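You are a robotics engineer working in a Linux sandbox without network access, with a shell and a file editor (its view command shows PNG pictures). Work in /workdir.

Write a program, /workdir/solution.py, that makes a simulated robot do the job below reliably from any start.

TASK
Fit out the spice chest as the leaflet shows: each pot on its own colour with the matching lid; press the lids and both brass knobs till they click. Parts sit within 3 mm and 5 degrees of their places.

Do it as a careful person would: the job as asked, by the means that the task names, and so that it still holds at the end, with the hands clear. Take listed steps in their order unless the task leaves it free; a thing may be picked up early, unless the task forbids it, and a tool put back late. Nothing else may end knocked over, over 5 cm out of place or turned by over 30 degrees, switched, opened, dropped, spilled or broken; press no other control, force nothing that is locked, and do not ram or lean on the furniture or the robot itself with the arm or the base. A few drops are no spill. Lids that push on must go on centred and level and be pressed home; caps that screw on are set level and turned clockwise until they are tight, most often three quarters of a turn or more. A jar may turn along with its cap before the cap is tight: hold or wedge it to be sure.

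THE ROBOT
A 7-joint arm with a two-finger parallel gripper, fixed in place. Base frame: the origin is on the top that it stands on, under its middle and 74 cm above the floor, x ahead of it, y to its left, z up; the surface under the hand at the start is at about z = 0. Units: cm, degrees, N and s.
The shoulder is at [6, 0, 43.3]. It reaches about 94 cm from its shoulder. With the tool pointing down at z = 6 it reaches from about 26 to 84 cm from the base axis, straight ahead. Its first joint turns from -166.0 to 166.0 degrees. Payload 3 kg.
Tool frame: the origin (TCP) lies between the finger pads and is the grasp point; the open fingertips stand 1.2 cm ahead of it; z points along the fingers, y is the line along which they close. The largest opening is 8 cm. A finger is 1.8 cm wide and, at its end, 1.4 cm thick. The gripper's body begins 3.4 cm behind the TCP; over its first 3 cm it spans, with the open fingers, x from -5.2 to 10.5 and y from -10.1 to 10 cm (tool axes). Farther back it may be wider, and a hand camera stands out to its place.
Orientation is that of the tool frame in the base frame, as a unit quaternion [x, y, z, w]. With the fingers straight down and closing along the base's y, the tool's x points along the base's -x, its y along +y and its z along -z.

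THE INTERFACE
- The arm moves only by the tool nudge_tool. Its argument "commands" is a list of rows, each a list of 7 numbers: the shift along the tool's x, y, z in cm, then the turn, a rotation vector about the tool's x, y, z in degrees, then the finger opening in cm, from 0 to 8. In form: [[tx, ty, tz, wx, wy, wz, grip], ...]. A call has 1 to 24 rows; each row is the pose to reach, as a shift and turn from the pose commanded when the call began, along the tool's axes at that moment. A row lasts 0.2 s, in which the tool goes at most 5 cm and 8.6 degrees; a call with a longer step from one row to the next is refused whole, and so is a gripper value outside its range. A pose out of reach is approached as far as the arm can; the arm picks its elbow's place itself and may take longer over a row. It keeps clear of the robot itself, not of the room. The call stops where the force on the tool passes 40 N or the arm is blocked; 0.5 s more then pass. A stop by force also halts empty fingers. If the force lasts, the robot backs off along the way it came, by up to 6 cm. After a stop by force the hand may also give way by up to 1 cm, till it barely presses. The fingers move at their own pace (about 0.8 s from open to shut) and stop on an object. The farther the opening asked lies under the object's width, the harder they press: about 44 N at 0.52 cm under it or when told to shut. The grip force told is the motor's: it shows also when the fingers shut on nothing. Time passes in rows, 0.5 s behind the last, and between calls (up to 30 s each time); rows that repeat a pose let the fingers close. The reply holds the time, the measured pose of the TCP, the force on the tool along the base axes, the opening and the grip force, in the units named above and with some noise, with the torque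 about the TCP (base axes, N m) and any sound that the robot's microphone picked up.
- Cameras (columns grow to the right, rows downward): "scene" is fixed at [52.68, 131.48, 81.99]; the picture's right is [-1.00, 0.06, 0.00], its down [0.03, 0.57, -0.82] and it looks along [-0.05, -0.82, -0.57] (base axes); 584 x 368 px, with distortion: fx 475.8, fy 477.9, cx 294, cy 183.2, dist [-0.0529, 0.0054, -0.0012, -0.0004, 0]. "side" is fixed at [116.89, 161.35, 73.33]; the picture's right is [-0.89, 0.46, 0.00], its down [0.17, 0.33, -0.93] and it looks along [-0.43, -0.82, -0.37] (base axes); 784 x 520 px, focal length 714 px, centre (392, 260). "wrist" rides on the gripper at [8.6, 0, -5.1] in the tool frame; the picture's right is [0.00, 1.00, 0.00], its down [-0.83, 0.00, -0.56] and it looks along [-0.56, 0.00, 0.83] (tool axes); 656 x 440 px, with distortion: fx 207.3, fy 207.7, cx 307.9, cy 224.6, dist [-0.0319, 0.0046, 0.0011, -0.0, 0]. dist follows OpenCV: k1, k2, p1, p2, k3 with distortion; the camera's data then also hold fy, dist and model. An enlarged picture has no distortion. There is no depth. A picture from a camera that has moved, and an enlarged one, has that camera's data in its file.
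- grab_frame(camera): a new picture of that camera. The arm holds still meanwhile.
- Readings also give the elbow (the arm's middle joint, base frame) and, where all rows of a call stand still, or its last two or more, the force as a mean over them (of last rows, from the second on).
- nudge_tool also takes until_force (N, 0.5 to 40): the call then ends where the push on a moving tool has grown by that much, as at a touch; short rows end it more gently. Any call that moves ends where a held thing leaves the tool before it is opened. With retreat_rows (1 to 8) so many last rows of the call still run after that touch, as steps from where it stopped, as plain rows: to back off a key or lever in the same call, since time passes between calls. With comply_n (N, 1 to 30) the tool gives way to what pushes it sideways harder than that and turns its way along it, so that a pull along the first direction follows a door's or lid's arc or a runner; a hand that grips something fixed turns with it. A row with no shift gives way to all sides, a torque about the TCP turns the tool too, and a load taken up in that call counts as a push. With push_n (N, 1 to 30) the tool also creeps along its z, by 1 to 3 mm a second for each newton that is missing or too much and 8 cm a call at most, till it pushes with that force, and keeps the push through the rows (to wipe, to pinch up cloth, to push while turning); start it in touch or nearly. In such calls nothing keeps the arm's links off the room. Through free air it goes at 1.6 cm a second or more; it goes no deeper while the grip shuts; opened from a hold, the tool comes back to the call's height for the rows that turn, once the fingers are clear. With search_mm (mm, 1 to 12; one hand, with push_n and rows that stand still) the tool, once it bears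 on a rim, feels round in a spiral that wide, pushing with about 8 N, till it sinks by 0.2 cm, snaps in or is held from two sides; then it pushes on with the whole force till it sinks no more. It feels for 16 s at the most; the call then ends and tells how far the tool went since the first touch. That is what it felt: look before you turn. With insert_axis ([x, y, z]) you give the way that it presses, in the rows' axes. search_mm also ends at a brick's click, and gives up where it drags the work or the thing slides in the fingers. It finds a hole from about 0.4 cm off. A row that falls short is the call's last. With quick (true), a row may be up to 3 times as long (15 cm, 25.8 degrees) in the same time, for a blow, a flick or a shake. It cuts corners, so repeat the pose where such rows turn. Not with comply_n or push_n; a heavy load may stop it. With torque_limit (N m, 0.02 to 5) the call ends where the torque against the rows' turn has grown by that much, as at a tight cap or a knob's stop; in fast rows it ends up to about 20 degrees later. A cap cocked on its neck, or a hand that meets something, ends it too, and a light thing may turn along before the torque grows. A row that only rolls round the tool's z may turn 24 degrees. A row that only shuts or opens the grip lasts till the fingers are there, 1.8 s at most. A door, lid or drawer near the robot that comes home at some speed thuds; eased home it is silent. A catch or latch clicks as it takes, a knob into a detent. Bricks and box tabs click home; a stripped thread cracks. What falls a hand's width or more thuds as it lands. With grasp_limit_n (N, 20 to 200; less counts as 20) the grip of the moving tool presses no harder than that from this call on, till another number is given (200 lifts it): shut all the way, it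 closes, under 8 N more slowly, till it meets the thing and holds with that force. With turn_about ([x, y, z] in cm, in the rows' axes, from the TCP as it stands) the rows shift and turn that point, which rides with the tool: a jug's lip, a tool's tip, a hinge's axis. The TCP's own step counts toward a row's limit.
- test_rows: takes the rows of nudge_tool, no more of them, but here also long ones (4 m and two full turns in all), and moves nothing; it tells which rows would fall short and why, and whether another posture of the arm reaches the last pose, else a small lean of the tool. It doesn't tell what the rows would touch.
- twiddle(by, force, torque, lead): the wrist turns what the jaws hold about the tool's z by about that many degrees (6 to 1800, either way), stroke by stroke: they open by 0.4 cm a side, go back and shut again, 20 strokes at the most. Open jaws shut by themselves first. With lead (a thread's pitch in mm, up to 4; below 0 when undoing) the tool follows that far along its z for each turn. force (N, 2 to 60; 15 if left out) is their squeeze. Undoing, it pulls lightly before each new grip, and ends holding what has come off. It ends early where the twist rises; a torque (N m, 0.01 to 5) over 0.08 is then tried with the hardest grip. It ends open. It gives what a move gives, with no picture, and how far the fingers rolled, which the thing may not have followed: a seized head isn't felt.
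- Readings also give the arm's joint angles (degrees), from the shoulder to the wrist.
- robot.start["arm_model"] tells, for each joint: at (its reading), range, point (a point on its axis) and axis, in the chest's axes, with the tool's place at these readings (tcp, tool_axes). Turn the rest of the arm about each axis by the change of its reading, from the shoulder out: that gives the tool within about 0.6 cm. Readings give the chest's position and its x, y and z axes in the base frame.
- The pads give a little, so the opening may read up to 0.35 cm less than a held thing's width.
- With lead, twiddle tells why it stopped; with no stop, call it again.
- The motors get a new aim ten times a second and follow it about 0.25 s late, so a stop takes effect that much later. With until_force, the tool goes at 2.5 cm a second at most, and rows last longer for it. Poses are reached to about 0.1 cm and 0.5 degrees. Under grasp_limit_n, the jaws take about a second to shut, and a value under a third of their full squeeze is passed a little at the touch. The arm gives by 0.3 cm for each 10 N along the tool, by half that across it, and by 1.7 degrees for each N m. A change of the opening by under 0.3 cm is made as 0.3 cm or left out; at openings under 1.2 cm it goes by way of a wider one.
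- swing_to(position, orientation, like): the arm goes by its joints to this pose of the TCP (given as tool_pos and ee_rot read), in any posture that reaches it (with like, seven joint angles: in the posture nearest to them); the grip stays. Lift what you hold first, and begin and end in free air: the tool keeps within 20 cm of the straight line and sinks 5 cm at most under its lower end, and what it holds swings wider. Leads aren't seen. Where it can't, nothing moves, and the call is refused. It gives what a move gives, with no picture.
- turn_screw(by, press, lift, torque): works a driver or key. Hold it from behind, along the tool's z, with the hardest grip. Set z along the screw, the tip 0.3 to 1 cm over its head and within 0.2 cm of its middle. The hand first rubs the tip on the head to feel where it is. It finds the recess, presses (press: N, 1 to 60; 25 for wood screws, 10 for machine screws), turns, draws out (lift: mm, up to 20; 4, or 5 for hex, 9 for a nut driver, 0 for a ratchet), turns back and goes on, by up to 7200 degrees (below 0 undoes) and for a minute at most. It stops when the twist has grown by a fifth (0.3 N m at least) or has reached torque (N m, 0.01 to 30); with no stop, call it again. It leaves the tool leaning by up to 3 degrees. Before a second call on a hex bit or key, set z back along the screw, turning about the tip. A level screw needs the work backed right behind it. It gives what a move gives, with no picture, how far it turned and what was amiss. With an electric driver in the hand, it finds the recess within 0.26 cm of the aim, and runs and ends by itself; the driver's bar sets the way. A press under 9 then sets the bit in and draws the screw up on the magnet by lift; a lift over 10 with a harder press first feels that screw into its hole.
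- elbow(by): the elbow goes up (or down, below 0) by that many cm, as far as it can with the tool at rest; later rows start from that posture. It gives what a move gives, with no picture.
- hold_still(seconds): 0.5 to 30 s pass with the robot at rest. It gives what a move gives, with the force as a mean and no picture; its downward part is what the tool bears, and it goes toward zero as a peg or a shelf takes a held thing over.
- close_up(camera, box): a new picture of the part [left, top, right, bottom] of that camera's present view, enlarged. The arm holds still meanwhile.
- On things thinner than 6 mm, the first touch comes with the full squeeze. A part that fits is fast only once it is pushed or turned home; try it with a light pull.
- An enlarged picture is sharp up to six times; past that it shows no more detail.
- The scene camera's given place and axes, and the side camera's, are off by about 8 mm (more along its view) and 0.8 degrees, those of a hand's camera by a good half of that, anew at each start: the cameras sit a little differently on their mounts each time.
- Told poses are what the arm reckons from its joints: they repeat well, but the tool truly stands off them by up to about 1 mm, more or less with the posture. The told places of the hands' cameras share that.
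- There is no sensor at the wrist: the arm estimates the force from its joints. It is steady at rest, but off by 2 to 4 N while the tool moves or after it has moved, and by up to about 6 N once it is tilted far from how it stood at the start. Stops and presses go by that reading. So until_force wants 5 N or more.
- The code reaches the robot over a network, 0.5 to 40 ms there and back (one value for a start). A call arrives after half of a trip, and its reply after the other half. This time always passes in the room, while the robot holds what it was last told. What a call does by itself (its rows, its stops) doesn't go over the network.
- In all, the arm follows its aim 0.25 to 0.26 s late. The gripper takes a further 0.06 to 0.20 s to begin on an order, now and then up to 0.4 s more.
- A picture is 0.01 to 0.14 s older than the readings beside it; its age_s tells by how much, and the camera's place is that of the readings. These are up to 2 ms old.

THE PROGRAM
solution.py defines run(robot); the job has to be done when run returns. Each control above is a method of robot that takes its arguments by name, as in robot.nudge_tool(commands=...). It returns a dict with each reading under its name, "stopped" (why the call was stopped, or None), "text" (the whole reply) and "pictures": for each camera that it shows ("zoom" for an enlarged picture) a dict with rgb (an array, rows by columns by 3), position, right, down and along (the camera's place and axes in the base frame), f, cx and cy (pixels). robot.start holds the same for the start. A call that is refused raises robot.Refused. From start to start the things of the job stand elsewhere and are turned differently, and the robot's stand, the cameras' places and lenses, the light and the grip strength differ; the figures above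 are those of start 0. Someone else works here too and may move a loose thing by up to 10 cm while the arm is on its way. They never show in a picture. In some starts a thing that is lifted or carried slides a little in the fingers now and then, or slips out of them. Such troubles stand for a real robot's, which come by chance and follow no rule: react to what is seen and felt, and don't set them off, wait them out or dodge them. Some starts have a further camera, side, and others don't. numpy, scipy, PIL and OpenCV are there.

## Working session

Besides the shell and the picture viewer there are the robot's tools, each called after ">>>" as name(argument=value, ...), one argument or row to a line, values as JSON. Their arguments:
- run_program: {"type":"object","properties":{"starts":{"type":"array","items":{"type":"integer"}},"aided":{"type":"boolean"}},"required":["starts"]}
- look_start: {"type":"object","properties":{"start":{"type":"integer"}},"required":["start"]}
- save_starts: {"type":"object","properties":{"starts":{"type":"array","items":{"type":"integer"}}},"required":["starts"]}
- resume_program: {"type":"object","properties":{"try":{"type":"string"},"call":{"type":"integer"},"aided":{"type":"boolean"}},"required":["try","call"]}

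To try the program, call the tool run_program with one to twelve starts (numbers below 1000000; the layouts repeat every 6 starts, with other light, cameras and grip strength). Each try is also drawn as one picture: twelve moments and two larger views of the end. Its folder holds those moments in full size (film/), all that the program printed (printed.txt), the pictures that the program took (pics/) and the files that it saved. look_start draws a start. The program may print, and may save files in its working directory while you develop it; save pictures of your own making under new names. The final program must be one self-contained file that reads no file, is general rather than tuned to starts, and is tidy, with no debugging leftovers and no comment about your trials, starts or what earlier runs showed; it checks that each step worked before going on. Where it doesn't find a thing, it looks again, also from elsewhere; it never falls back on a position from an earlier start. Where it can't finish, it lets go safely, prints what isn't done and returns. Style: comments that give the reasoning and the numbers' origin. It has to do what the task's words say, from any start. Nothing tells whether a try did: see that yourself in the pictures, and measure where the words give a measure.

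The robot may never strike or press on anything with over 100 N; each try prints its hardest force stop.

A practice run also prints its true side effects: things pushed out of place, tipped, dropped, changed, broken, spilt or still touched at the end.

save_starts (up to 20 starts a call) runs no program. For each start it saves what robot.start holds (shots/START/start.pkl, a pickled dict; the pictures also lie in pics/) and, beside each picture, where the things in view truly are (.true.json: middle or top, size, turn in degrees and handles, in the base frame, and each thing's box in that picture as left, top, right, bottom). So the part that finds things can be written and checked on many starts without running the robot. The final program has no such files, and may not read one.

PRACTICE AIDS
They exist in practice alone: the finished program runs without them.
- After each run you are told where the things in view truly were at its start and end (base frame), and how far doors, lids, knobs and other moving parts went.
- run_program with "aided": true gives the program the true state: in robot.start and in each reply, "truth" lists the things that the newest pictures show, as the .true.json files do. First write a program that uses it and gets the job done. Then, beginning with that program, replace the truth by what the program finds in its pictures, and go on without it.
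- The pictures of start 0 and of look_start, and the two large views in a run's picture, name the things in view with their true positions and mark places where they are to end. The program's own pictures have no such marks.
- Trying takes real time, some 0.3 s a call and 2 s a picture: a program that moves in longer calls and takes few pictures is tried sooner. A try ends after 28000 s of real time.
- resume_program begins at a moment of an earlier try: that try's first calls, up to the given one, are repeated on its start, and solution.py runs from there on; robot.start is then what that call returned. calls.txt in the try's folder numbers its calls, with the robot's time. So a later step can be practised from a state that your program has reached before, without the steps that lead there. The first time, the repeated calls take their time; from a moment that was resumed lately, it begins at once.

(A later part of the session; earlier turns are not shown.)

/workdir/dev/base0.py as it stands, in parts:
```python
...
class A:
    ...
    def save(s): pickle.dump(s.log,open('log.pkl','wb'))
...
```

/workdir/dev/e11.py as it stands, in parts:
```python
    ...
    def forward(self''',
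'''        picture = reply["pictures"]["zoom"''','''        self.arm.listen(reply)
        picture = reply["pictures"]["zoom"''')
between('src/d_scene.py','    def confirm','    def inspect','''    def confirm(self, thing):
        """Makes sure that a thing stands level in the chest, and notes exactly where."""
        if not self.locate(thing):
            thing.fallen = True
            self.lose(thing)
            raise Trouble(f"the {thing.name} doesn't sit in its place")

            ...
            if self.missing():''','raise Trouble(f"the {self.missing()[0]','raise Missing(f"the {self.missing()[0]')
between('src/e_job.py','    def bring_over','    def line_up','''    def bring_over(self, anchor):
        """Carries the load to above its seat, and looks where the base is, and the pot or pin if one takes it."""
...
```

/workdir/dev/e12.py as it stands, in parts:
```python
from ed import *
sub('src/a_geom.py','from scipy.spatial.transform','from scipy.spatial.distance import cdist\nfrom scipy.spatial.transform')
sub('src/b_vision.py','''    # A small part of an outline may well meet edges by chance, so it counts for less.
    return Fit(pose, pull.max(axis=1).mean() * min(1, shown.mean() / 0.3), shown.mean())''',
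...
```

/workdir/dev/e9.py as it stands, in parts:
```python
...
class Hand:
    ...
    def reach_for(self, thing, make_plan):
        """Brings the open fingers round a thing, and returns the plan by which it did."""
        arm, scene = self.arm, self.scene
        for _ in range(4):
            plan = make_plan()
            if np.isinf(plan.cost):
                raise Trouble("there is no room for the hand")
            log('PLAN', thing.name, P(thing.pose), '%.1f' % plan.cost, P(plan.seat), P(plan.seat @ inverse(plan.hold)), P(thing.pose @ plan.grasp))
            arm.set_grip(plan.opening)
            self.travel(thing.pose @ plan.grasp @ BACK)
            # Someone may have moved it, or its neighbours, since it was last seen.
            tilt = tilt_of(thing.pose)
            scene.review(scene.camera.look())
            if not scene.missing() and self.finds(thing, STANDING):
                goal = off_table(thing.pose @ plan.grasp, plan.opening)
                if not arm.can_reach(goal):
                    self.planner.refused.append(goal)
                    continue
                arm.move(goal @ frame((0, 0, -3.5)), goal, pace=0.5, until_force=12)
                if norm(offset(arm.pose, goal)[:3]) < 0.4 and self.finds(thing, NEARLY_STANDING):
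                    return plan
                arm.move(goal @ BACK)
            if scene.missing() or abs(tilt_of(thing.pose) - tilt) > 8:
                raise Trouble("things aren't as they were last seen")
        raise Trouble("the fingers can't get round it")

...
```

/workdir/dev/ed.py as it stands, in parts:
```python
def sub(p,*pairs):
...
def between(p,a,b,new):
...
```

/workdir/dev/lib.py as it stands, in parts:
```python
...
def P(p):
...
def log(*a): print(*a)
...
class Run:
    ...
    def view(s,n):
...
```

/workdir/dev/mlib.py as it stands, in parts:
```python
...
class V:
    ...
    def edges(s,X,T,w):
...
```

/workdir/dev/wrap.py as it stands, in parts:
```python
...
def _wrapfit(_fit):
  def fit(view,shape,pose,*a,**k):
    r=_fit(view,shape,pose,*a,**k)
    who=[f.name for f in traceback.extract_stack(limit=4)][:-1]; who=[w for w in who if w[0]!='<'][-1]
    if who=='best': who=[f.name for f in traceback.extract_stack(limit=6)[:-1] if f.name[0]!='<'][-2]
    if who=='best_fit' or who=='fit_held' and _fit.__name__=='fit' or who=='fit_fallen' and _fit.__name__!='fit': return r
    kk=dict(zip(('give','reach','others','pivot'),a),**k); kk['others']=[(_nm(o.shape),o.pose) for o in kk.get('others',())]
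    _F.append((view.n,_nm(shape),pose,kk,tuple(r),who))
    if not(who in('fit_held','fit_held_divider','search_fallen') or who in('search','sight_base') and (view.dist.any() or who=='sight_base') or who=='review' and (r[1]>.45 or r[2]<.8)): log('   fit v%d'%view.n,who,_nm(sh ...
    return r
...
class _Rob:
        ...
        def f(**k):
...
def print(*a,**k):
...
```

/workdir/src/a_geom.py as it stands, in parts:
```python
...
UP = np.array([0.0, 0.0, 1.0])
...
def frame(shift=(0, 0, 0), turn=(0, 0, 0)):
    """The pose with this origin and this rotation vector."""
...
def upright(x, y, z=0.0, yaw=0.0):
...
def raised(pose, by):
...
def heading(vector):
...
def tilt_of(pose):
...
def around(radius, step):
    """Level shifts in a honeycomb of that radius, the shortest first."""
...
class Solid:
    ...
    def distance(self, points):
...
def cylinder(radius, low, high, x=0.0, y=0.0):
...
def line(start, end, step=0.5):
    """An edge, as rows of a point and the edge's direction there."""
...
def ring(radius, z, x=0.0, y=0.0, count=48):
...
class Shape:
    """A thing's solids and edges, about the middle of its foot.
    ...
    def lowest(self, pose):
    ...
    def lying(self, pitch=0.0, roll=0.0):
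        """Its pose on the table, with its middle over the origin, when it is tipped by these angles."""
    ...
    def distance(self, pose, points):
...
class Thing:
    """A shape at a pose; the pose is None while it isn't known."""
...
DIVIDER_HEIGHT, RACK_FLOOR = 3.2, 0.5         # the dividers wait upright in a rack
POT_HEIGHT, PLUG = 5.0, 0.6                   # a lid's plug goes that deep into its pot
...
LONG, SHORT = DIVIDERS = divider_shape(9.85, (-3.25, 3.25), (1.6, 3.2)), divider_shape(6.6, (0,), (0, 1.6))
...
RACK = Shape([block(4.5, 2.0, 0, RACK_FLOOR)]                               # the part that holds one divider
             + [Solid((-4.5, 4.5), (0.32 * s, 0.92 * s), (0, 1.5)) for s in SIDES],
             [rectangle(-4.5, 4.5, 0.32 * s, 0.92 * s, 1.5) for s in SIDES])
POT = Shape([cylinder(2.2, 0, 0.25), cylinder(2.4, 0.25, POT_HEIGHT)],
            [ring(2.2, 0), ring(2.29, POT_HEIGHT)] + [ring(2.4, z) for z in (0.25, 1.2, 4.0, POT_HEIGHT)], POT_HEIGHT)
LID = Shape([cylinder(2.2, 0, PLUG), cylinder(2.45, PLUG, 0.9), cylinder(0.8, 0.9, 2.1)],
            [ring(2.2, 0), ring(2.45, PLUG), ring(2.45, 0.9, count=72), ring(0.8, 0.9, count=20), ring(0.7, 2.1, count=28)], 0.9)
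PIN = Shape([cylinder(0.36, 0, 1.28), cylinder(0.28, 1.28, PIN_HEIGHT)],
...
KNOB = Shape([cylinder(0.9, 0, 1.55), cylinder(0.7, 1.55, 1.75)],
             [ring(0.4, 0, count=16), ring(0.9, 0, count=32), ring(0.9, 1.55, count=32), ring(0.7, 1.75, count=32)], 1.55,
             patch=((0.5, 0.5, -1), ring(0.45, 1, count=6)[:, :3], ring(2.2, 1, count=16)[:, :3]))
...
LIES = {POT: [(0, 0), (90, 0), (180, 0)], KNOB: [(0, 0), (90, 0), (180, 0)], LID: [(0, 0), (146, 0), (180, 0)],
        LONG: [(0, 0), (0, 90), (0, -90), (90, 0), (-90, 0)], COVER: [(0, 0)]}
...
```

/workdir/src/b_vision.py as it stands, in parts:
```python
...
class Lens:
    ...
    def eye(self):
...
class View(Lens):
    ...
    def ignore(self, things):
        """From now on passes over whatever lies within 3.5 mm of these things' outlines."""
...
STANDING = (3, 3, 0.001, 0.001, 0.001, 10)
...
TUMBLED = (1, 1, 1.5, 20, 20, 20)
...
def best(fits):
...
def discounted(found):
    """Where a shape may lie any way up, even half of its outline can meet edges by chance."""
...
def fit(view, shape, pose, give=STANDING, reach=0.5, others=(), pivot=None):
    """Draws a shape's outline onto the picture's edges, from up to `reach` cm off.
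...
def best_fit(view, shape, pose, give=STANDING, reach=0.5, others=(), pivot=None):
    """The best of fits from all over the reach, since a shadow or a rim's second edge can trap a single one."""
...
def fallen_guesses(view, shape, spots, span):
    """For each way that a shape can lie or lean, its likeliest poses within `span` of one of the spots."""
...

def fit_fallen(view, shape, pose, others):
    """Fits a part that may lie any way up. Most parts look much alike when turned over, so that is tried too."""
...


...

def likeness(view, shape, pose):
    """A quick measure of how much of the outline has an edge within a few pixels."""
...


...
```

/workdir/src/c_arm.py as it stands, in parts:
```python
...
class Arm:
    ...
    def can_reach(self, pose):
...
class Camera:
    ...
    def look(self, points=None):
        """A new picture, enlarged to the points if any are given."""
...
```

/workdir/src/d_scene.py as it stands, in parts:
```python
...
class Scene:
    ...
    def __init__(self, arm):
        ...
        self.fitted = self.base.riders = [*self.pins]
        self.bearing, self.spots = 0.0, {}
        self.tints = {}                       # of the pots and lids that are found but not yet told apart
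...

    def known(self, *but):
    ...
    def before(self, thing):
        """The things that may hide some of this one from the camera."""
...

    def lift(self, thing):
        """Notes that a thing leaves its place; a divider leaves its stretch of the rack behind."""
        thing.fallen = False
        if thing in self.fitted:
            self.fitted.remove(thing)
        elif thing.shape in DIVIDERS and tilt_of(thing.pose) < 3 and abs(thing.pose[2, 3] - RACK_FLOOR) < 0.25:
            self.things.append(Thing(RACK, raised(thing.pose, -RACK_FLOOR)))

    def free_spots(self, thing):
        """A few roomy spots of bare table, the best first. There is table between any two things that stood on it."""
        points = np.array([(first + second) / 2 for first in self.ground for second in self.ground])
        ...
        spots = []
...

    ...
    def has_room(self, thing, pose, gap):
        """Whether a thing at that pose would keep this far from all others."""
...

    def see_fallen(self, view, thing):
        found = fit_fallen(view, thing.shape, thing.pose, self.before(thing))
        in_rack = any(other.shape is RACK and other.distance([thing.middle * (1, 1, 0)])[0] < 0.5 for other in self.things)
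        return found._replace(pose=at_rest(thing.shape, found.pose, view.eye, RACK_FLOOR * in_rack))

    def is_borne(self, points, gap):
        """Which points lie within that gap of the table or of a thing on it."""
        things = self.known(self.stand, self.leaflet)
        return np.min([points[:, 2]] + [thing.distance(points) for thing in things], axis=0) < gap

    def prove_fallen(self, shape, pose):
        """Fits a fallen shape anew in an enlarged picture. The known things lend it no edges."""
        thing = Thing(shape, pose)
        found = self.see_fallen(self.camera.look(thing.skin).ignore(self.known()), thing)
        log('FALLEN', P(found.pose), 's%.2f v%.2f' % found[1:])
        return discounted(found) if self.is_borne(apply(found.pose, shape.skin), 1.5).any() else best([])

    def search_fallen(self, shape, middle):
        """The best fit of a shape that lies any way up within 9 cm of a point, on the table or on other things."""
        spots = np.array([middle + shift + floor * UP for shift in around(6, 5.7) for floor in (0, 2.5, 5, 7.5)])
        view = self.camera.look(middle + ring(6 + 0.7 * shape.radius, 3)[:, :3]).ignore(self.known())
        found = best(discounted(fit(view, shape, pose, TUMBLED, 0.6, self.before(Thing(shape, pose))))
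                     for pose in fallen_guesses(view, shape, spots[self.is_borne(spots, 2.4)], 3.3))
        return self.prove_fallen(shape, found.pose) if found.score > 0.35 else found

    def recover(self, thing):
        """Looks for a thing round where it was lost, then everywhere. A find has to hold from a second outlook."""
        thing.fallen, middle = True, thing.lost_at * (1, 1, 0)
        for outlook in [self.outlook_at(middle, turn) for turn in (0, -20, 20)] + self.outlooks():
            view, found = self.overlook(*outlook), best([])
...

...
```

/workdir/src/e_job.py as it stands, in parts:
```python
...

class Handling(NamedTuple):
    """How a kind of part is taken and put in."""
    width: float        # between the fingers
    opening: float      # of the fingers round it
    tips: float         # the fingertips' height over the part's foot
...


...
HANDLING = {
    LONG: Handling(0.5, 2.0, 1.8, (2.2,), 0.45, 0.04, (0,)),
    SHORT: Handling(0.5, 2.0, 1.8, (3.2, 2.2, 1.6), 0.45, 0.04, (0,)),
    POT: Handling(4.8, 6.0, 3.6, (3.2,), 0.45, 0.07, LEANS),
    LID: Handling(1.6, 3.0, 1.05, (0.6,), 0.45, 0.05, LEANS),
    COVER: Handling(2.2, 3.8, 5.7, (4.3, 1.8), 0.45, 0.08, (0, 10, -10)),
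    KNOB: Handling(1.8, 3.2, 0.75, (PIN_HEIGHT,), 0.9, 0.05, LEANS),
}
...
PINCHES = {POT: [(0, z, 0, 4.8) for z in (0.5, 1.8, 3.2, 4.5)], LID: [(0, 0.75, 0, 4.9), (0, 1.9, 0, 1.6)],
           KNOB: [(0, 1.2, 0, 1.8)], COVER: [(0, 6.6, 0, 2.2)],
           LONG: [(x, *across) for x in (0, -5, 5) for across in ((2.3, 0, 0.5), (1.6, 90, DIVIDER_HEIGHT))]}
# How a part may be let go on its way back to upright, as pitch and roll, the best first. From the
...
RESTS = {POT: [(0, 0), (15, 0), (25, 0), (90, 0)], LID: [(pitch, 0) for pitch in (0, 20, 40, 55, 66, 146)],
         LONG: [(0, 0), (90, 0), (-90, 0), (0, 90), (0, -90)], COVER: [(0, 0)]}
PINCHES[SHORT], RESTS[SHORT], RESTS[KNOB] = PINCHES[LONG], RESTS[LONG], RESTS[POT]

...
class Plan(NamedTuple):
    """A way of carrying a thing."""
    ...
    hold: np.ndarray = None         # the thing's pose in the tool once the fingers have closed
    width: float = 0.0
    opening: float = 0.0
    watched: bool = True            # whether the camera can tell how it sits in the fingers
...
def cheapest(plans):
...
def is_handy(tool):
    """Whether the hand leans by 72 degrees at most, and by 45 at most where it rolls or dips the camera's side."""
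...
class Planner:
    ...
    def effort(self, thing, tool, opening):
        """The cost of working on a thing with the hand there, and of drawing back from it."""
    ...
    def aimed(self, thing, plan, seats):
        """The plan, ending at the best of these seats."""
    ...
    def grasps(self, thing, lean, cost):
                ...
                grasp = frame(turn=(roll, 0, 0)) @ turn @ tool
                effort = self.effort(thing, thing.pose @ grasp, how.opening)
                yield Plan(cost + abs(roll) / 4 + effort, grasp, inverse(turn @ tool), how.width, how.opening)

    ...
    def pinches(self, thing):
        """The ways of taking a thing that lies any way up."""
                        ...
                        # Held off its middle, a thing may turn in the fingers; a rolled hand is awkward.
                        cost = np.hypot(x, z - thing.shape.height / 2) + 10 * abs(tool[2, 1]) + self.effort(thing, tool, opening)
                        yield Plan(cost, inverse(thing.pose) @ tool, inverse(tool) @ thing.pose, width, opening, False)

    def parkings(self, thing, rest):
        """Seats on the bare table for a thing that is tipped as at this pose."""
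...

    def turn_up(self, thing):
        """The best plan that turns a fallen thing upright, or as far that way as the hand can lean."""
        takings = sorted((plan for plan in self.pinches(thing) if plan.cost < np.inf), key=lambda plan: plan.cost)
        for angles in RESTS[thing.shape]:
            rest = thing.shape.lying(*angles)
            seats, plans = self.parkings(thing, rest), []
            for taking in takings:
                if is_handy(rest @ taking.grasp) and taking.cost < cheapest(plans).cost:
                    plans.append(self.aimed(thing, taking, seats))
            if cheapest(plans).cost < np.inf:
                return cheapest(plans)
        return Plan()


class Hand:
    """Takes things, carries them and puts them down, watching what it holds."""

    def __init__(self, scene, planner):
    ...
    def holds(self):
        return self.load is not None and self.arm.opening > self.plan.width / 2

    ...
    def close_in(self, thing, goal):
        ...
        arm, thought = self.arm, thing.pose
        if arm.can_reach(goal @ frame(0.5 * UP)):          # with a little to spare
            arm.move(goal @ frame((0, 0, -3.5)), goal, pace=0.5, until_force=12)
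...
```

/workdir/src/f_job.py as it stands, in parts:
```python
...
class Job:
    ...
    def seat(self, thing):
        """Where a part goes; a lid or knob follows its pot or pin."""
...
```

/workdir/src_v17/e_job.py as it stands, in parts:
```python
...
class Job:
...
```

```bash
cd /workdir; for s in 0 1 4 5; do echo == $s; ./lg $s | grep -E "^(RESULT|XTROUBLE|TROUBLE|Trace)" | uniq -c | ./sh 110; done
```

```text
== 0
 1 XTROUBLE white pot things aren't as they were last seen
 1 RESULT white pot OK 0 (59.23 46.55 0.00 y-0.00 t0.0) #64
 1 RESULT black lid OK 0 (33.82 8.25 -0.00 y10.24 t0.0) #88
 1 TROUBLE second knob things aren't as they were last seen
 1 RESULT second knob OK 2 (43.45 39.49 0.00 y-121.70 t0.0) #152
 9 TROUBLE long divider there is no room for the hand
 1 RESULT long divider FAIL 8 (47.53 -10.46 2.38 y-144.4 l0.0) #178
 1 XTROUBLE yellow pot it slipped out of the fingers
 1 RESULT yellow pot OK 0 (59.36 41.12 -0.00 y0.01 t0.0) #199
 1 RESULT brown lid OK 0 (30.89 22.97 -0.00 y0.01 t0.0) #223
== 1
 1 RESULT yellow pot OK 0 (53.17 -5.32 0.00 y0.15 t0.0) #78
 1 RESULT white lid OK 0 (14.06 -27.78 -0.00 y-0.02 t0.0) #103
 1 TROUBLE first knob things aren't as they were last seen
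 1 RESULT first knob OK 2 (42.43 -4.38 0.00 y-145.50 t0.0) #167
 9 TROUBLE long divider there is no room for the hand
 1 RESULT long divider FAIL 8 (22.84 -41.00 2.20 y1.7 l0.5) #193
 1 RESULT green pot OK 0 (56.83 -16.81 0.00 y151.99 t0.0) #217
 1 RESULT green lid OK 0 (20.91 -16.69 -0.00 y0.04 t0.0) #241
== 4
 1 RESULT green pot OK 0 (58.73 39.69 -0.00 y0.10 t0.0) #68
 1 RESULT brown lid OK 0 (35.45 27.79 -0.00 y0.01 t0.0) #92
 1 XTROUBLE first knob the fingers can't get round it
 1 RESULT first knob OK 0 (15.42 6.04 0.00 y-0.00 t0.0) #112
 9 TROUBLE first short divider there is no room for the hand
 1 RESULT first short divider FAIL 8 (39.79 -2.74 0.25 y-161.7 l-0.0) #139
 1 RESULT black pot OK 0 (63.19 32.22 -0.00 y-0.12 t0.0) #163
 1 RESULT red lid OK 0 (26.89 14.40 -0.00 y-0.01 t0.0) #187
== 5
 1 RESULT black pot OK 0 (78.83 -10.33 0.00 y-0.10 t0.0) #75
 1 RESULT green lid OK 0 (29.07 -17.29 -0.00 y0.01 t0.0) #99
 9 TROUBLE second knob there is no room for the hand
 1 RESULT second knob FAIL 8 (7.05 -19.48 0.21 y0.1 l0.0) #123
 9 TROUBLE long divider there is no room for the hand
 1 RESULT long divider FAIL 8 (25.20 -36.24 2.30 y-175.7 l0.0) #150
 1 RESULT white pot OK 1 (49.20 -1.71 0.00 y-149.91 t0.0) #193
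 1 TROUBLE yellow lid things aren't as they were last seen
 1 TROUBLE yellow lid the fingers can't get round it
 6 TROUBLE yellow lid things aren't as they were last seen
 1 TROUBLE yellow lid the fingers can't get round it
 1 RESULT yellow lid FAIL 8 (11.59 -17.40 0.11 y45.3 l-0.0) #375
```

```bash
cd /workdir; ./lg 5 | sed -n '/DROP second knob/,/TROUBLE/p' | grep -v "#" | ./sh 110; ./lg 5 | sed -n '/DROP yellow lid/,$p' | grep -E "same|FALLEN|PLAN|TROUBLE|stop|40 N|would|touch|force" | head -24 | ./sh 170;  ./lg 4 | grep -E "PLAN first knob|would fall" | ./sh 150
```

```text
DROP second knob (10.93 -20.02 4.92 y-1.94 t31.2)
 fit v68 fit_fallen KNOB (6.73 -19.58 0.30 y-0.0 l-0.1) s0.74 v1.00 d [ 0.01 0.01 0.03 0.03 -0.02 0. ]
 fit v68 fit_fallen KNOB (6.71 -19.59 -1.48 y-0.06 t3.3) s0.63 v1.00 d [-0.01 0.02 -0.05 -0.07 -0.04 -0. ]
 same 0.74 turned 0.63
FALLEN (6.74 -19.62 0.30 y-0.0 l-0.0) s0.74 v1.00
 fit v70 fit_fallen KNOB (7.06 -19.44 0.21 y0.1 l0.7) s0.69 v1.00 d [-0.01 0.02 0.05 0.08 -0.02 -0.03]
 fit v70 fit_fallen KNOB (7.12 -19.34 -2.12 y0.86 t10.8) s0.49 v1.00 d [ 0.07 0.15 -0.59 -7.47 1.82 0.58]
 same 0.69 turned 0.49
FALLEN (7.05 -19.48 0.21 y0.1 l0.0) s0.69 v1.00
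TROUBLE second knob there is no room for the hand
 same 0.76 turned 0.57
FALLEN (12.41 -17.42 -0.45 y72.3 l-14.7) s0.76 v1.00
 same 0.79 turned 0.58
FALLEN (12.18 -17.62 -0.23 y87.7 l-13.2) s0.79 v1.00
PLAN yellow lid (12.18 -17.62 -0.23 y87.7 l-13.2) 4.5 (57.39 0.94 2.19 y-150.0 l-34.0) (57.83 1.28 4.34 y55.6 l56.5) (12.27 -17.38 1.97 y-62.9 l41.2)
 same 0.75 turned 0.60
PLAN yellow lid (12.49 -18.05 -0.10 y54.5 l-19.4) 5.9 (57.39 0.36 2.19 y150.0 l-34.0) (58.03 0.19 5.30 y60.0 l29.2) (12.74 -18.01 3.07 y-35.5 l33.7)
 same 0.75 turned 0.54
PLAN yellow lid (12.82 -17.58 -0.11 y54.0 l-9.6) 6.2 (57.39 0.94 2.19 y-150.0 l-34.0) (58.16 1.47 4.12 y55.6 l56.5) (12.86 -17.67 2.03 y-96.3 l38.2)
 same 0.85 turned 0.63
PLAN yellow lid (12.60 -18.08 -0.32 y13.6 l-8.7) 4.0 (57.18 0.14 2.19 y120.0 l-34.0) (57.80 -0.55 4.57 y64.9 l25.4) (12.83 -18.22 2.22 y-46.1 l43.2)
 same 0.85 turned 0.56
TROUBLE yellow lid things aren't as they were last seen
PLAN yellow lid (12.48 -17.64 0.06 y13.9 l-0.0) 4.1 (57.18 0.14 2.19 y120.0 l-34.0) (57.74 -0.44 3.55 y64.9 l25.4) (12.63 -17.80 1.63 y-46.1 l48.0)
 same 0.88 turned 0.62
 #242 nudge 14 u12 (12.35 -17.95 1.75 y-46.1 l48.0) F [-2.1 1.6 0.0] op 6.19 0.1 
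 same 0.74 turned 0.62
PLAN yellow lid (12.66 -18.31 0.38 y13.7 l0.0) 3.9 (57.18 0.14 2.19 y120.0 l-34.0) (57.65 -0.29 3.29 y64.9 l25.4) (12.81 -18.47 1.63 y-46.3 l48.0)
 same 0.84 turned 0.53
 same 0.83 turned 0.64
PLAN yellow lid (12.11 -17.65 0.14 y13.2 l0.0) 5.5 (56.88 0.06 2.19 y90.0 l-34.0) (57.00 -0.61 3.54 y64.4 l17.0) (12.33 -17.72 1.63 y-16.8 l48.0)
 same 0.87 turned 0.64
 #255 nudge 15 u12 (12.22 -18.09 1.59 y-17.1 l48.2) F [-1.8 0.8 -0.4] op 6.19 0.0 
 same 0.69 turned 0.44
PLAN first knob (15.37 6.10 -0.00 y-0.00 t0.0) 29.4 (44.35 34.74 0.00 y120.00 t0.0) (44.18 34.92 2.18 y135.0 l54.0) (15.60 6.17 2.18 y15.0 l54.0)
 #97 test would fall short: row 1 (row 1: the arm would meet the robot's body; short by 0.6 cm and 0.0 degrees; no clear posture reaches the last pose
PLAN first knob (15.42 6.03 0.00 y-0.00 t0.0) 29.0 (44.35 34.74 0.00 y120.00 t0.0) (44.18 34.92 2.18 y135.0 l54.0) (15.66 6.09 2.18 y15.0 l54.0)
 #102 test would fall short: row 1 (row 1: the arm would meet the robot's body; short by 0.6 cm and 0.0 degrees; no clear posture reaches the last pos
PLAN first knob (15.42 6.05 0.00 y-0.00 t0.0) 39.1 (44.35 34.74 0.00 y120.00 t0.0) (44.18 34.92 2.18 y135.0 l54.0) (15.66 6.11 2.18 y15.0 l54.0)
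 #107 test would fall short: row 1 (row 1: the arm would meet the robot's body; short by 0.6 cm and 0.0 degrees; no clear posture reaches the last pos
PLAN first knob (15.42 6.04 0.00 y-0.00 t0.0) 49.1 (44.35 34.74 0.00 y120.00 t0.0) (44.18 34.92 2.18 y135.0 l54.0) (15.65 6.11 2.18 y15.0 l54.0)
 #112 test would fall short: row 1 (row 1: the arm would meet the robot's body; short by 0.6 cm and 0.0 degrees; no clear posture reaches the last pos
```

```bash
cd /workdir; ./lg 5 | sed -n '/DROP yellow lid/,$p' | grep -E "fit v.*fit_fallen" | awk '{print $2}' | uniq | head -9 | paste -sd' '; ./lg 5 | grep -n -i -E "stopped|passed|blocked|  row [0-9]+:" | ./sh 150 | tail -4; ./lg 4 | sed -n '/DROP first short/,/TROUBLE/p' | grep "fit v" | tail -1;  ./lg 0 | sed -n '/DROP long/,/TROUBLE/p' | grep "fit v" | tail -1;
```

```text
v109 v111 v114 v116 v118 v120 v122 v123 v125
237: #190 nudge 11 u9 (49.45 -1.49 4.61 y30.2 l71.9) F [-0.5 2.6 2.0] op 4.73 33.8 row 11: touchpo 
363: #268 nudge 15 u12 (13.13 -18.90 2.88 y-47.8 l47.9) F [-3.3 1.7 -0.3] op 2.91 0.0 row 13: the force on the tool passed its lim 
   fit v73 fit_fallen SHORT (38.38 0.12 0.13 y161.08 t88.7) s0.91 v0.95 d [ 0.   -0.   -0.    0.05  0.    0.06]
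   fit v103 fit_fallen LONG (49.14 -12.69 0.75 y-143.97 t59.3) s0.92 v0.42 d [-0.    0.   -0.    0.02 -0.    0.01]
```

```bash
cd /workdir/dev; python3 show.py 3 0.6 5:70r,111r,116r,123r 0:103r 4:73r
```

```text
(no output)
```

View /workdir/pics/a.png

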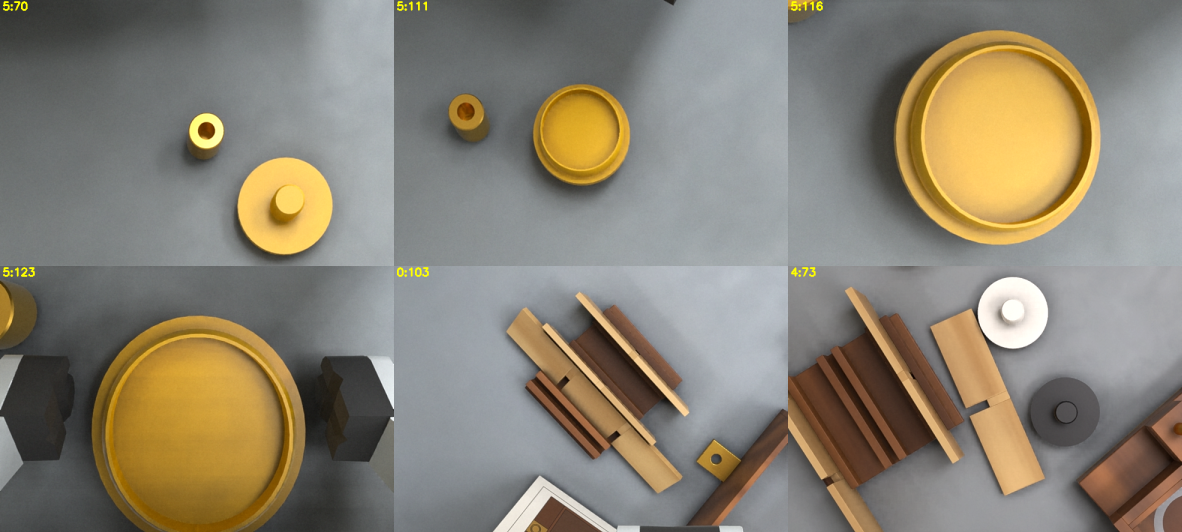

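```bash
cd /workdir/dev; cat > u1.py <<'E'
from lib import *
R=Run('5')
def rings(sh,ns,xy,z0,cands):
  for n in ns:
    v=R.view(n); f=[f for f in R.F if f[0]==n][0]; p=f[4][0]; m=p[:3,3]; m=v.eye+(m-v.eye)*(v.eye[2]-z0)/(v.eye[2]-m[2])
    out=[]
    for r,z in cands:
        b=[]
        for rr in np.arange(r-.15,r+.16,.03):
            s=Shape([cylinder(.01,0,.01)],[ring(rr,0,count=60)],0); q=best_fit(v,s,upright(*m[:2],z0-z),reach=.4); b.append((q.score,rr,*q.pose[:2,3]))
        out.append(np.array(max(b)))
    print(n,*out)
rings(LID,(114,116,118,120,122,123),0,2.1,[(2.45,.6),(2.2,0),(1.85,0)])
rings(KNOB,(68,70),0,1.75,[(.9,0),(.4,0)])
v=R.view(116); save('a',[v.rgb.astype(np.uint8),R.view(114).rgb.astype(np.uint8)],2)
E
python3 u1.py
```

```text
114 [  0.97   2.45  12.46 -18.1 ] [  0.83   2.05  12.47 -18.08] [  0.95   1.94  12.46 -18.1 ]
116 [  0.97   2.45  12.49 -18.16] [  0.92   2.35  12.39 -18.33] [  0.96   1.94  12.49 -18.16]
118 [  0.91   2.45  12.49 -18.1 ] [  0.87   2.05  12.51 -18.1 ] [  0.9    1.94  12.5  -18.1 ]
120 [  0.94   2.45  12.51 -18.16] [  0.87   2.35  12.52 -18.29] [  0.94   1.94  12.5  -18.15]
122 [  0.87   2.45  12.54 -18.17] [  0.89   2.05  12.51 -18.16] [  0.86   1.88  12.58 -18.24]
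123 [  0.81   2.45  12.46 -18.15] [  0.98   2.32  12.37 -18.08] [  0.84   1.85  12.39 -18.12]
68 [  0.89   0.87   6.96 -20.04] [  0.97   0.43   6.95 -20.03]
70 [  0.9    0.87   6.88 -19.96] [  0.99   0.43   6.88 -19.96]
```

View /workdir/pics/a.png

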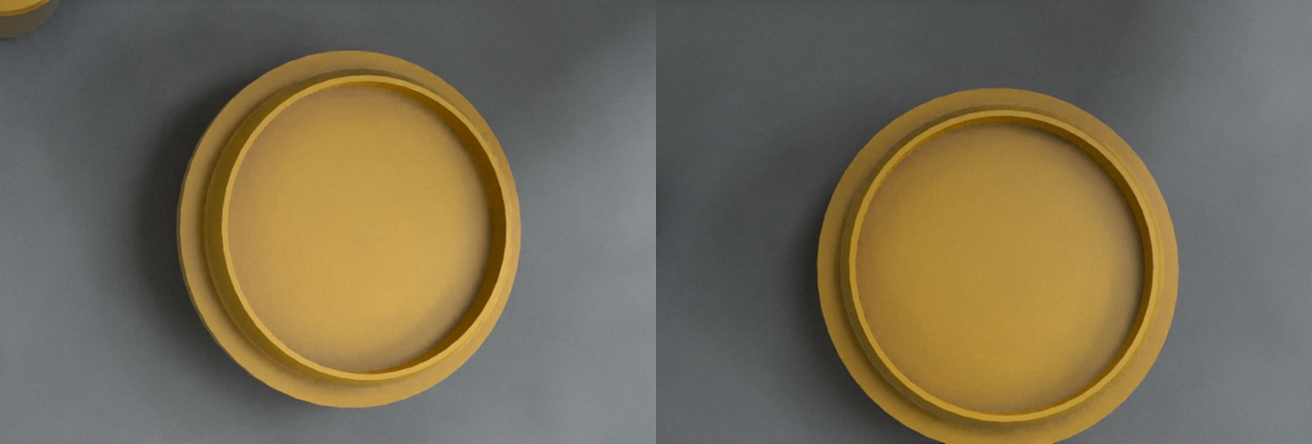

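```bash
cd /workdir/dev && cat > /tmp/e.py <<'E'
import sys; sys.path.insert(0,'/workdir/dev')
from ed import *
sub('src/a_geom.py','[cylinder(2.2, 0, PLUG), c','[cylinder(2.04, 0, PLUG), c',
'''            [ring(2.2, 0), ring(2.45, PLUG), ring(2.45, 0.9, count=72), ring(0.8, 0.9, count=20), ring(0.7, 2.1, count=28)], 0.9)''',
'''            [ring(1.94, 0), ring(2.04, 0), ring(2.45, PLUG), ring(2.45, 0.9, count=72),
             ring(0.8, 0.9, count=20), ring(0.7, 2.1, count=28)], 0.9)''','ring(0.4, 0, count=16)','ring(0.43, 0, count=16)')
between('src/b_vision.py','def fit_fallen','def likeness','''def fit_fallen(view, shape, pose, floor, others):
    """Two fits of a part that may lie any way up: a free one, and the nearest in which it rests on the floor."""
    pivot = upright(*shape.middle(pose))
    free = fit(view, shape, best_fit(view, shape, pose, TUMBLED, 0.6, others, pivot).pose, TUMBLED, 0.2, others, pivot)
    pose, middle = free.pose, shape.middle(free.pose)
    if not shape.period and 15 < tilt_of(pose) < 165:
        pose = pose @ upright(0, 0, 0, heading(-pose[2]))                  # spun till its y axis is level
    lie = max((shape.lying(*angles) for angles in LIES[shape]), key=lambda lie: lie[2, :3] @ pose[2, :3])
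    # A picture tells distance poorly, so it is shifted along the sight line.
    goal = view.eye + (middle - view.eye) * (view.eye[2] - floor - shape.middle(lie)[2]) / (view.eye[2] - middle[2])
    turn = Rotation.align_vectors(UP, pose[:3, :3] @ lie[2, :3])[0].as_rotvec(degrees=True)
    return free._replace(pose=pose), best_fit(view, shape, frame(goal, turn) @ frame(-middle) @ pose, STANDING, 0.3, others)


''')
between('src/d_scene.py','    def see_fallen','    def recover','''    def see_fallen(self, view, thing):
        """Fits a thing that may lie any way up. Most parts look much alike when turned over, so that is tried too."""
        shape, fits = thing.shape, []
        in_rack = any(rack.distance([thing.middle * (1, 1, 0)])[0] < 0.5 for rack in self.racks)
        for pose, doubt in ((thing.pose, 0), (thing.pose @ frame(shape.height * UP, (0, 180, 0)), 0.02)):
            free, resting = fit_fallen(view, shape, pose, RACK_FLOOR * in_rack, self.before(thing))
            log('   same' if not doubt else '   turned', 'v%d' % view.n, 'free', P(free.pose), '%.2f' % free.score, 'rest', P(resting.pose), '%.2f' % resting.score)
            fits.append(resting._replace(score=resting.score - doubt))
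            if shape.lowest(free.pose) > -1 and not self.has_room(thing, free.pose, 1.2):      # it may be propped up
                fits.append(free._replace(score=free.score - doubt - 0.05))
        return best(fits)

    def prove_fallen(self, shape, pose):
        """Fits a fallen shape anew in an enlarged picture. The known things lend it no edges."""
        thing = Thing(shape, pose)
        found = discounted(self.see_fallen(self.camera.look(thing.skin).ignore(self.known()), thing))
        log('FALLEN', P(found.pose), 's%.2f v%.2f' % found[1:])
        return found

    def search_fallen(self, shape, middle):
        """The best fit of a shape that lies any way up within 9 cm of a point, on the table or on other things."""
        spots = np.array([middle + shift + floor * UP for shift in around(6, 5.7) for floor in (0, 2.5, 5, 7.5)])
        gaps = [spots[:, 2]] + [thing.distance(spots) for thing in self.known(self.stand, self.leaflet)]
        view = self.camera.look(middle + ring(6 + 0.7 * shape.radius, 3)[:, :3]).ignore(self.known())
        found = best(discounted(fit(view, shape, pose, TUMBLED, 0.6, self.before(Thing(shape, pose))))
                     for pose in fallen_guesses(view, shape, spots[np.min(gaps, axis=0) < 2.4], 3.3))
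        return self.prove_fallen(shape, found.pose) if found.score > 0.35 else found

''')
between('src/d_scene.py','    def lift(self','    def free_spots','''    def lift(self, thing):
        """Notes that a thing leaves its place."""
        thing.fallen = False
        if thing in self.fitted:
            self.fitted.remove(thing)
        if not self.racks:                     # the rack is where the dividers stand till the first part is taken
            self.racks = [Thing(RACK, raised(divider.pose, -divider.pose[2, 3])) for divider in self.dividers]
            self.things += self.racks

''')
sub('src/d_scene.py','self.bearing, self.spots = 0.0, {}','self.bearing, self.spots, self.racks = 0.0, {}, []')
sub('src/e_job.py','    width: float        # between the fingers\n','','Handling(0.5, 2.0, 1.8, (2.2','Handling(2.0, 1.8, (2.2','Handling(0.5, 2.0, 1.8, (3.2','Handling(2.0, 1.8, (3.2',
'Handling(4.8, ','Handling(','Handling(1.6, ','Handling(','Handling(2.2, ','Handling(','Handling(1.8, ','Handling(',
'    width: float = 0.0\n','','how.width, how.opening','how.opening','thing.pose, width, opening, False','thing.pose, opening, False',
'self.arm.opening > self.plan.width / 2','self.arm.opening > 0.25      # half the thinnest part',
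'''[(x, *across) for x in (0, -5, 5) for across in ((2.3, 0, 0.5), (1.6, 90, DIVIDER_HEIGHT))]}''',
'''[(1.5 * x, *across) for x in range(-6, 7)
                  for across in ((2.3, 0, 0.5), (1.6, 90, 3.2), (1.6, 60, 3.1), (1.6, 120, 3.1))]}
PINCHES[SHORT] = [pinch for pinch in PINCHES[LONG] if abs(pinch[0]) < SHORT.radius]''',
'PINCHES[SHORT], RESTS[SHORT], RESTS[KNOB] = PINCHES[LONG], RESTS[LONG], RESTS[POT]','RESTS[SHORT], RESTS[KNOB] = RESTS[LONG], RESTS[POT]',
'''arm.can_reach(goal @ frame(0.5 * UP)):          # with a little to spare''','arm.can_reach(goal):',
''' + 10 * abs(tool[2, 1]) + self.effort(thing, tool, opening)''',' + 10 * abs(tool[2, 1])',
'np.hypot(x, z - thing.shape.height / 2)','np.hypot(x / 2, z - thing.shape.height / 2)')
between('src/e_job.py','    def turn_up','class Hand:','''    def turn_up(self, thing):
        """The best plan that turns a fallen thing upright, or as far that way as the hand can lean."""
        takings, plan = sorted(self.pinches(thing), key=lambda taking: taking.cost), Plan()
        for angles in RESTS[thing.shape]:
            rest = thing.shape.lying(*angles)
            seats = self.parkings(thing, rest)
            for taking in takings:
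                if taking.cost + 1 < plan.cost and is_handy(rest @ taking.grasp):
                    cost = taking.cost + self.effort(thing, thing.pose @ taking.grasp, taking.opening)
                    if cost + 1 < plan.cost:
                        plan = cheapest([plan, self.aimed(thing, taking._replace(cost=cost), seats)])
            if plan.cost < np.inf:
                break
        return plan


''')
E
python3 /tmp/e.py; cd ..; sed -i "s/or who=='fit_fallen' and _fit.__name__!='fit': return r/or who=='fit_fallen' and _fit.__name__!='fit' and a[0]!=STANDING: return r/; s/'search_fallen') or/'search_fallen','fit_fallen') or/" dev/wrap.py
cat > dev/p2.py <<'E'
import lib
from lib import *
def setup(s):
    class Rb: start=pickle.load(open(f'../shots/{s}/start.pkl','rb')); Refused=KeyError
    job=Job(Rb); S=job.scene
    T={(t['name'],str(t['centre'])):t for c in glob.glob(f'../shots/{s}/pics/*.true.json') for t in json.load(open(c))['things']}.values()
    sh=iter(S.dividers[1:])
    for t in T:
        n=t['name']; yaw=[v for k,v in t.items() if 'yaw' in k or 'turn' in k][0]
        th=S.base if 'base' in n else S.cover if 'cover' in n else S.dividers[0] if 'long' in n else next(sh) if 'short' in n else (S.lids if 'lid' in n else S.pots)[n.split()[0]]
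        th.pose=upright(*t['centre'][:2],.5*('divider' in n),yaw); S.ground.append(th.pose[:3,3]*(1,1,0))
    S.lift(S.dividers[0])
    return job,S
if __name__=='__main__':
  job,S=setup(4)
  for th,lies in ((S.dividers[0],[(0,90),(0,60),(0,180)]),(S.dividers[1],[(0,90),(0,-90)]),(S.pots['red'],[(90,0),(180,0)]),(S.lids['red'],[(180,0),(146,0)]),(S.knobs[0],[(90,0),(180,0)])):
    old=th.pose
    for a in lies:
        th.pose=upright(56,-8,0,np.random.uniform(0,360))@th.shape.lying(*a); out=[]
        for k in range(4):
            t=time.time(); p=job.planner.turn_up(th)
            if p.seat is None: out.append('NONE'); break
            out.append('c%.1f l%.0f>l%.0f t%.0f x%.1f %.0fs'%(p.cost,*(np.degrees(np.arcsin(q[2,0])) for q in (th.pose@p.grasp,p.seat@p.grasp)),tilt_of(p.seat),p.seat[2,0],time.time()-t)); th.pose=p.seat
            if tilt_of(p.seat)<70: break
        print(th.name,a,out)
    th.pose=old
E
cd dev; python3 p2.py
```

```text
long divider (0, 90) ['c2.4 l-30>l60 t90 x-1.0 1s', 'c9.0 l72>l-18 t0 x0.0 3s']
long divider (0, 60) ['c2.5 l-30>l60 t90 x-1.0 1s', 'c5.8 l72>l-18 t0 x0.0 3s']
long divider (0, 180) ['c3.2 l-24>l66 t90 x1.0 1s', 'c1.3 l60>l60 t90 x1.0 2s', 'c10.4 l66>l-24 t0 x0.0 3s']
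first short divider (0, 90) ['c15.5 l-16>l72 t90 x-1.0 3s', 'c4.0 l72>l-18 t0 x0.0 3s']
first short divider (0, -90) ['c18.1 l-18>l72 t90 x-1.0 3s', 'c6.9 l72>l-18 t0 x0.0 3s']
red pot (90, 0) ['c3.6 l-30>l60 t0 x0.0 2s']
red pot (180, 0) ['c4.7 l-42>l48 t90 x-1.0 8s', 'c20.2 l54>l-36 t0 x0.0 3s']
red lid (180, 0) ['c2.3 l-0>l-16 t146 x-0.6 7s', 'c66.6 l-20>l60 t66 x-0.9 2s']
red lid (146, 0) ['c14.3 l-26>l54 t66 x-0.9 3s']
first knob (90, 0) ['c13.4 l48>l48 t90 x-1.0 1s', 'c5.7 l36>l36 t90 x-1.0 3s', 'c3.6 l24>l24 t90 x-1.0 3s', 'c3.6 l24>l24 t90 x-1.0 4s']
first knob (180, 0) ['NONE']
```

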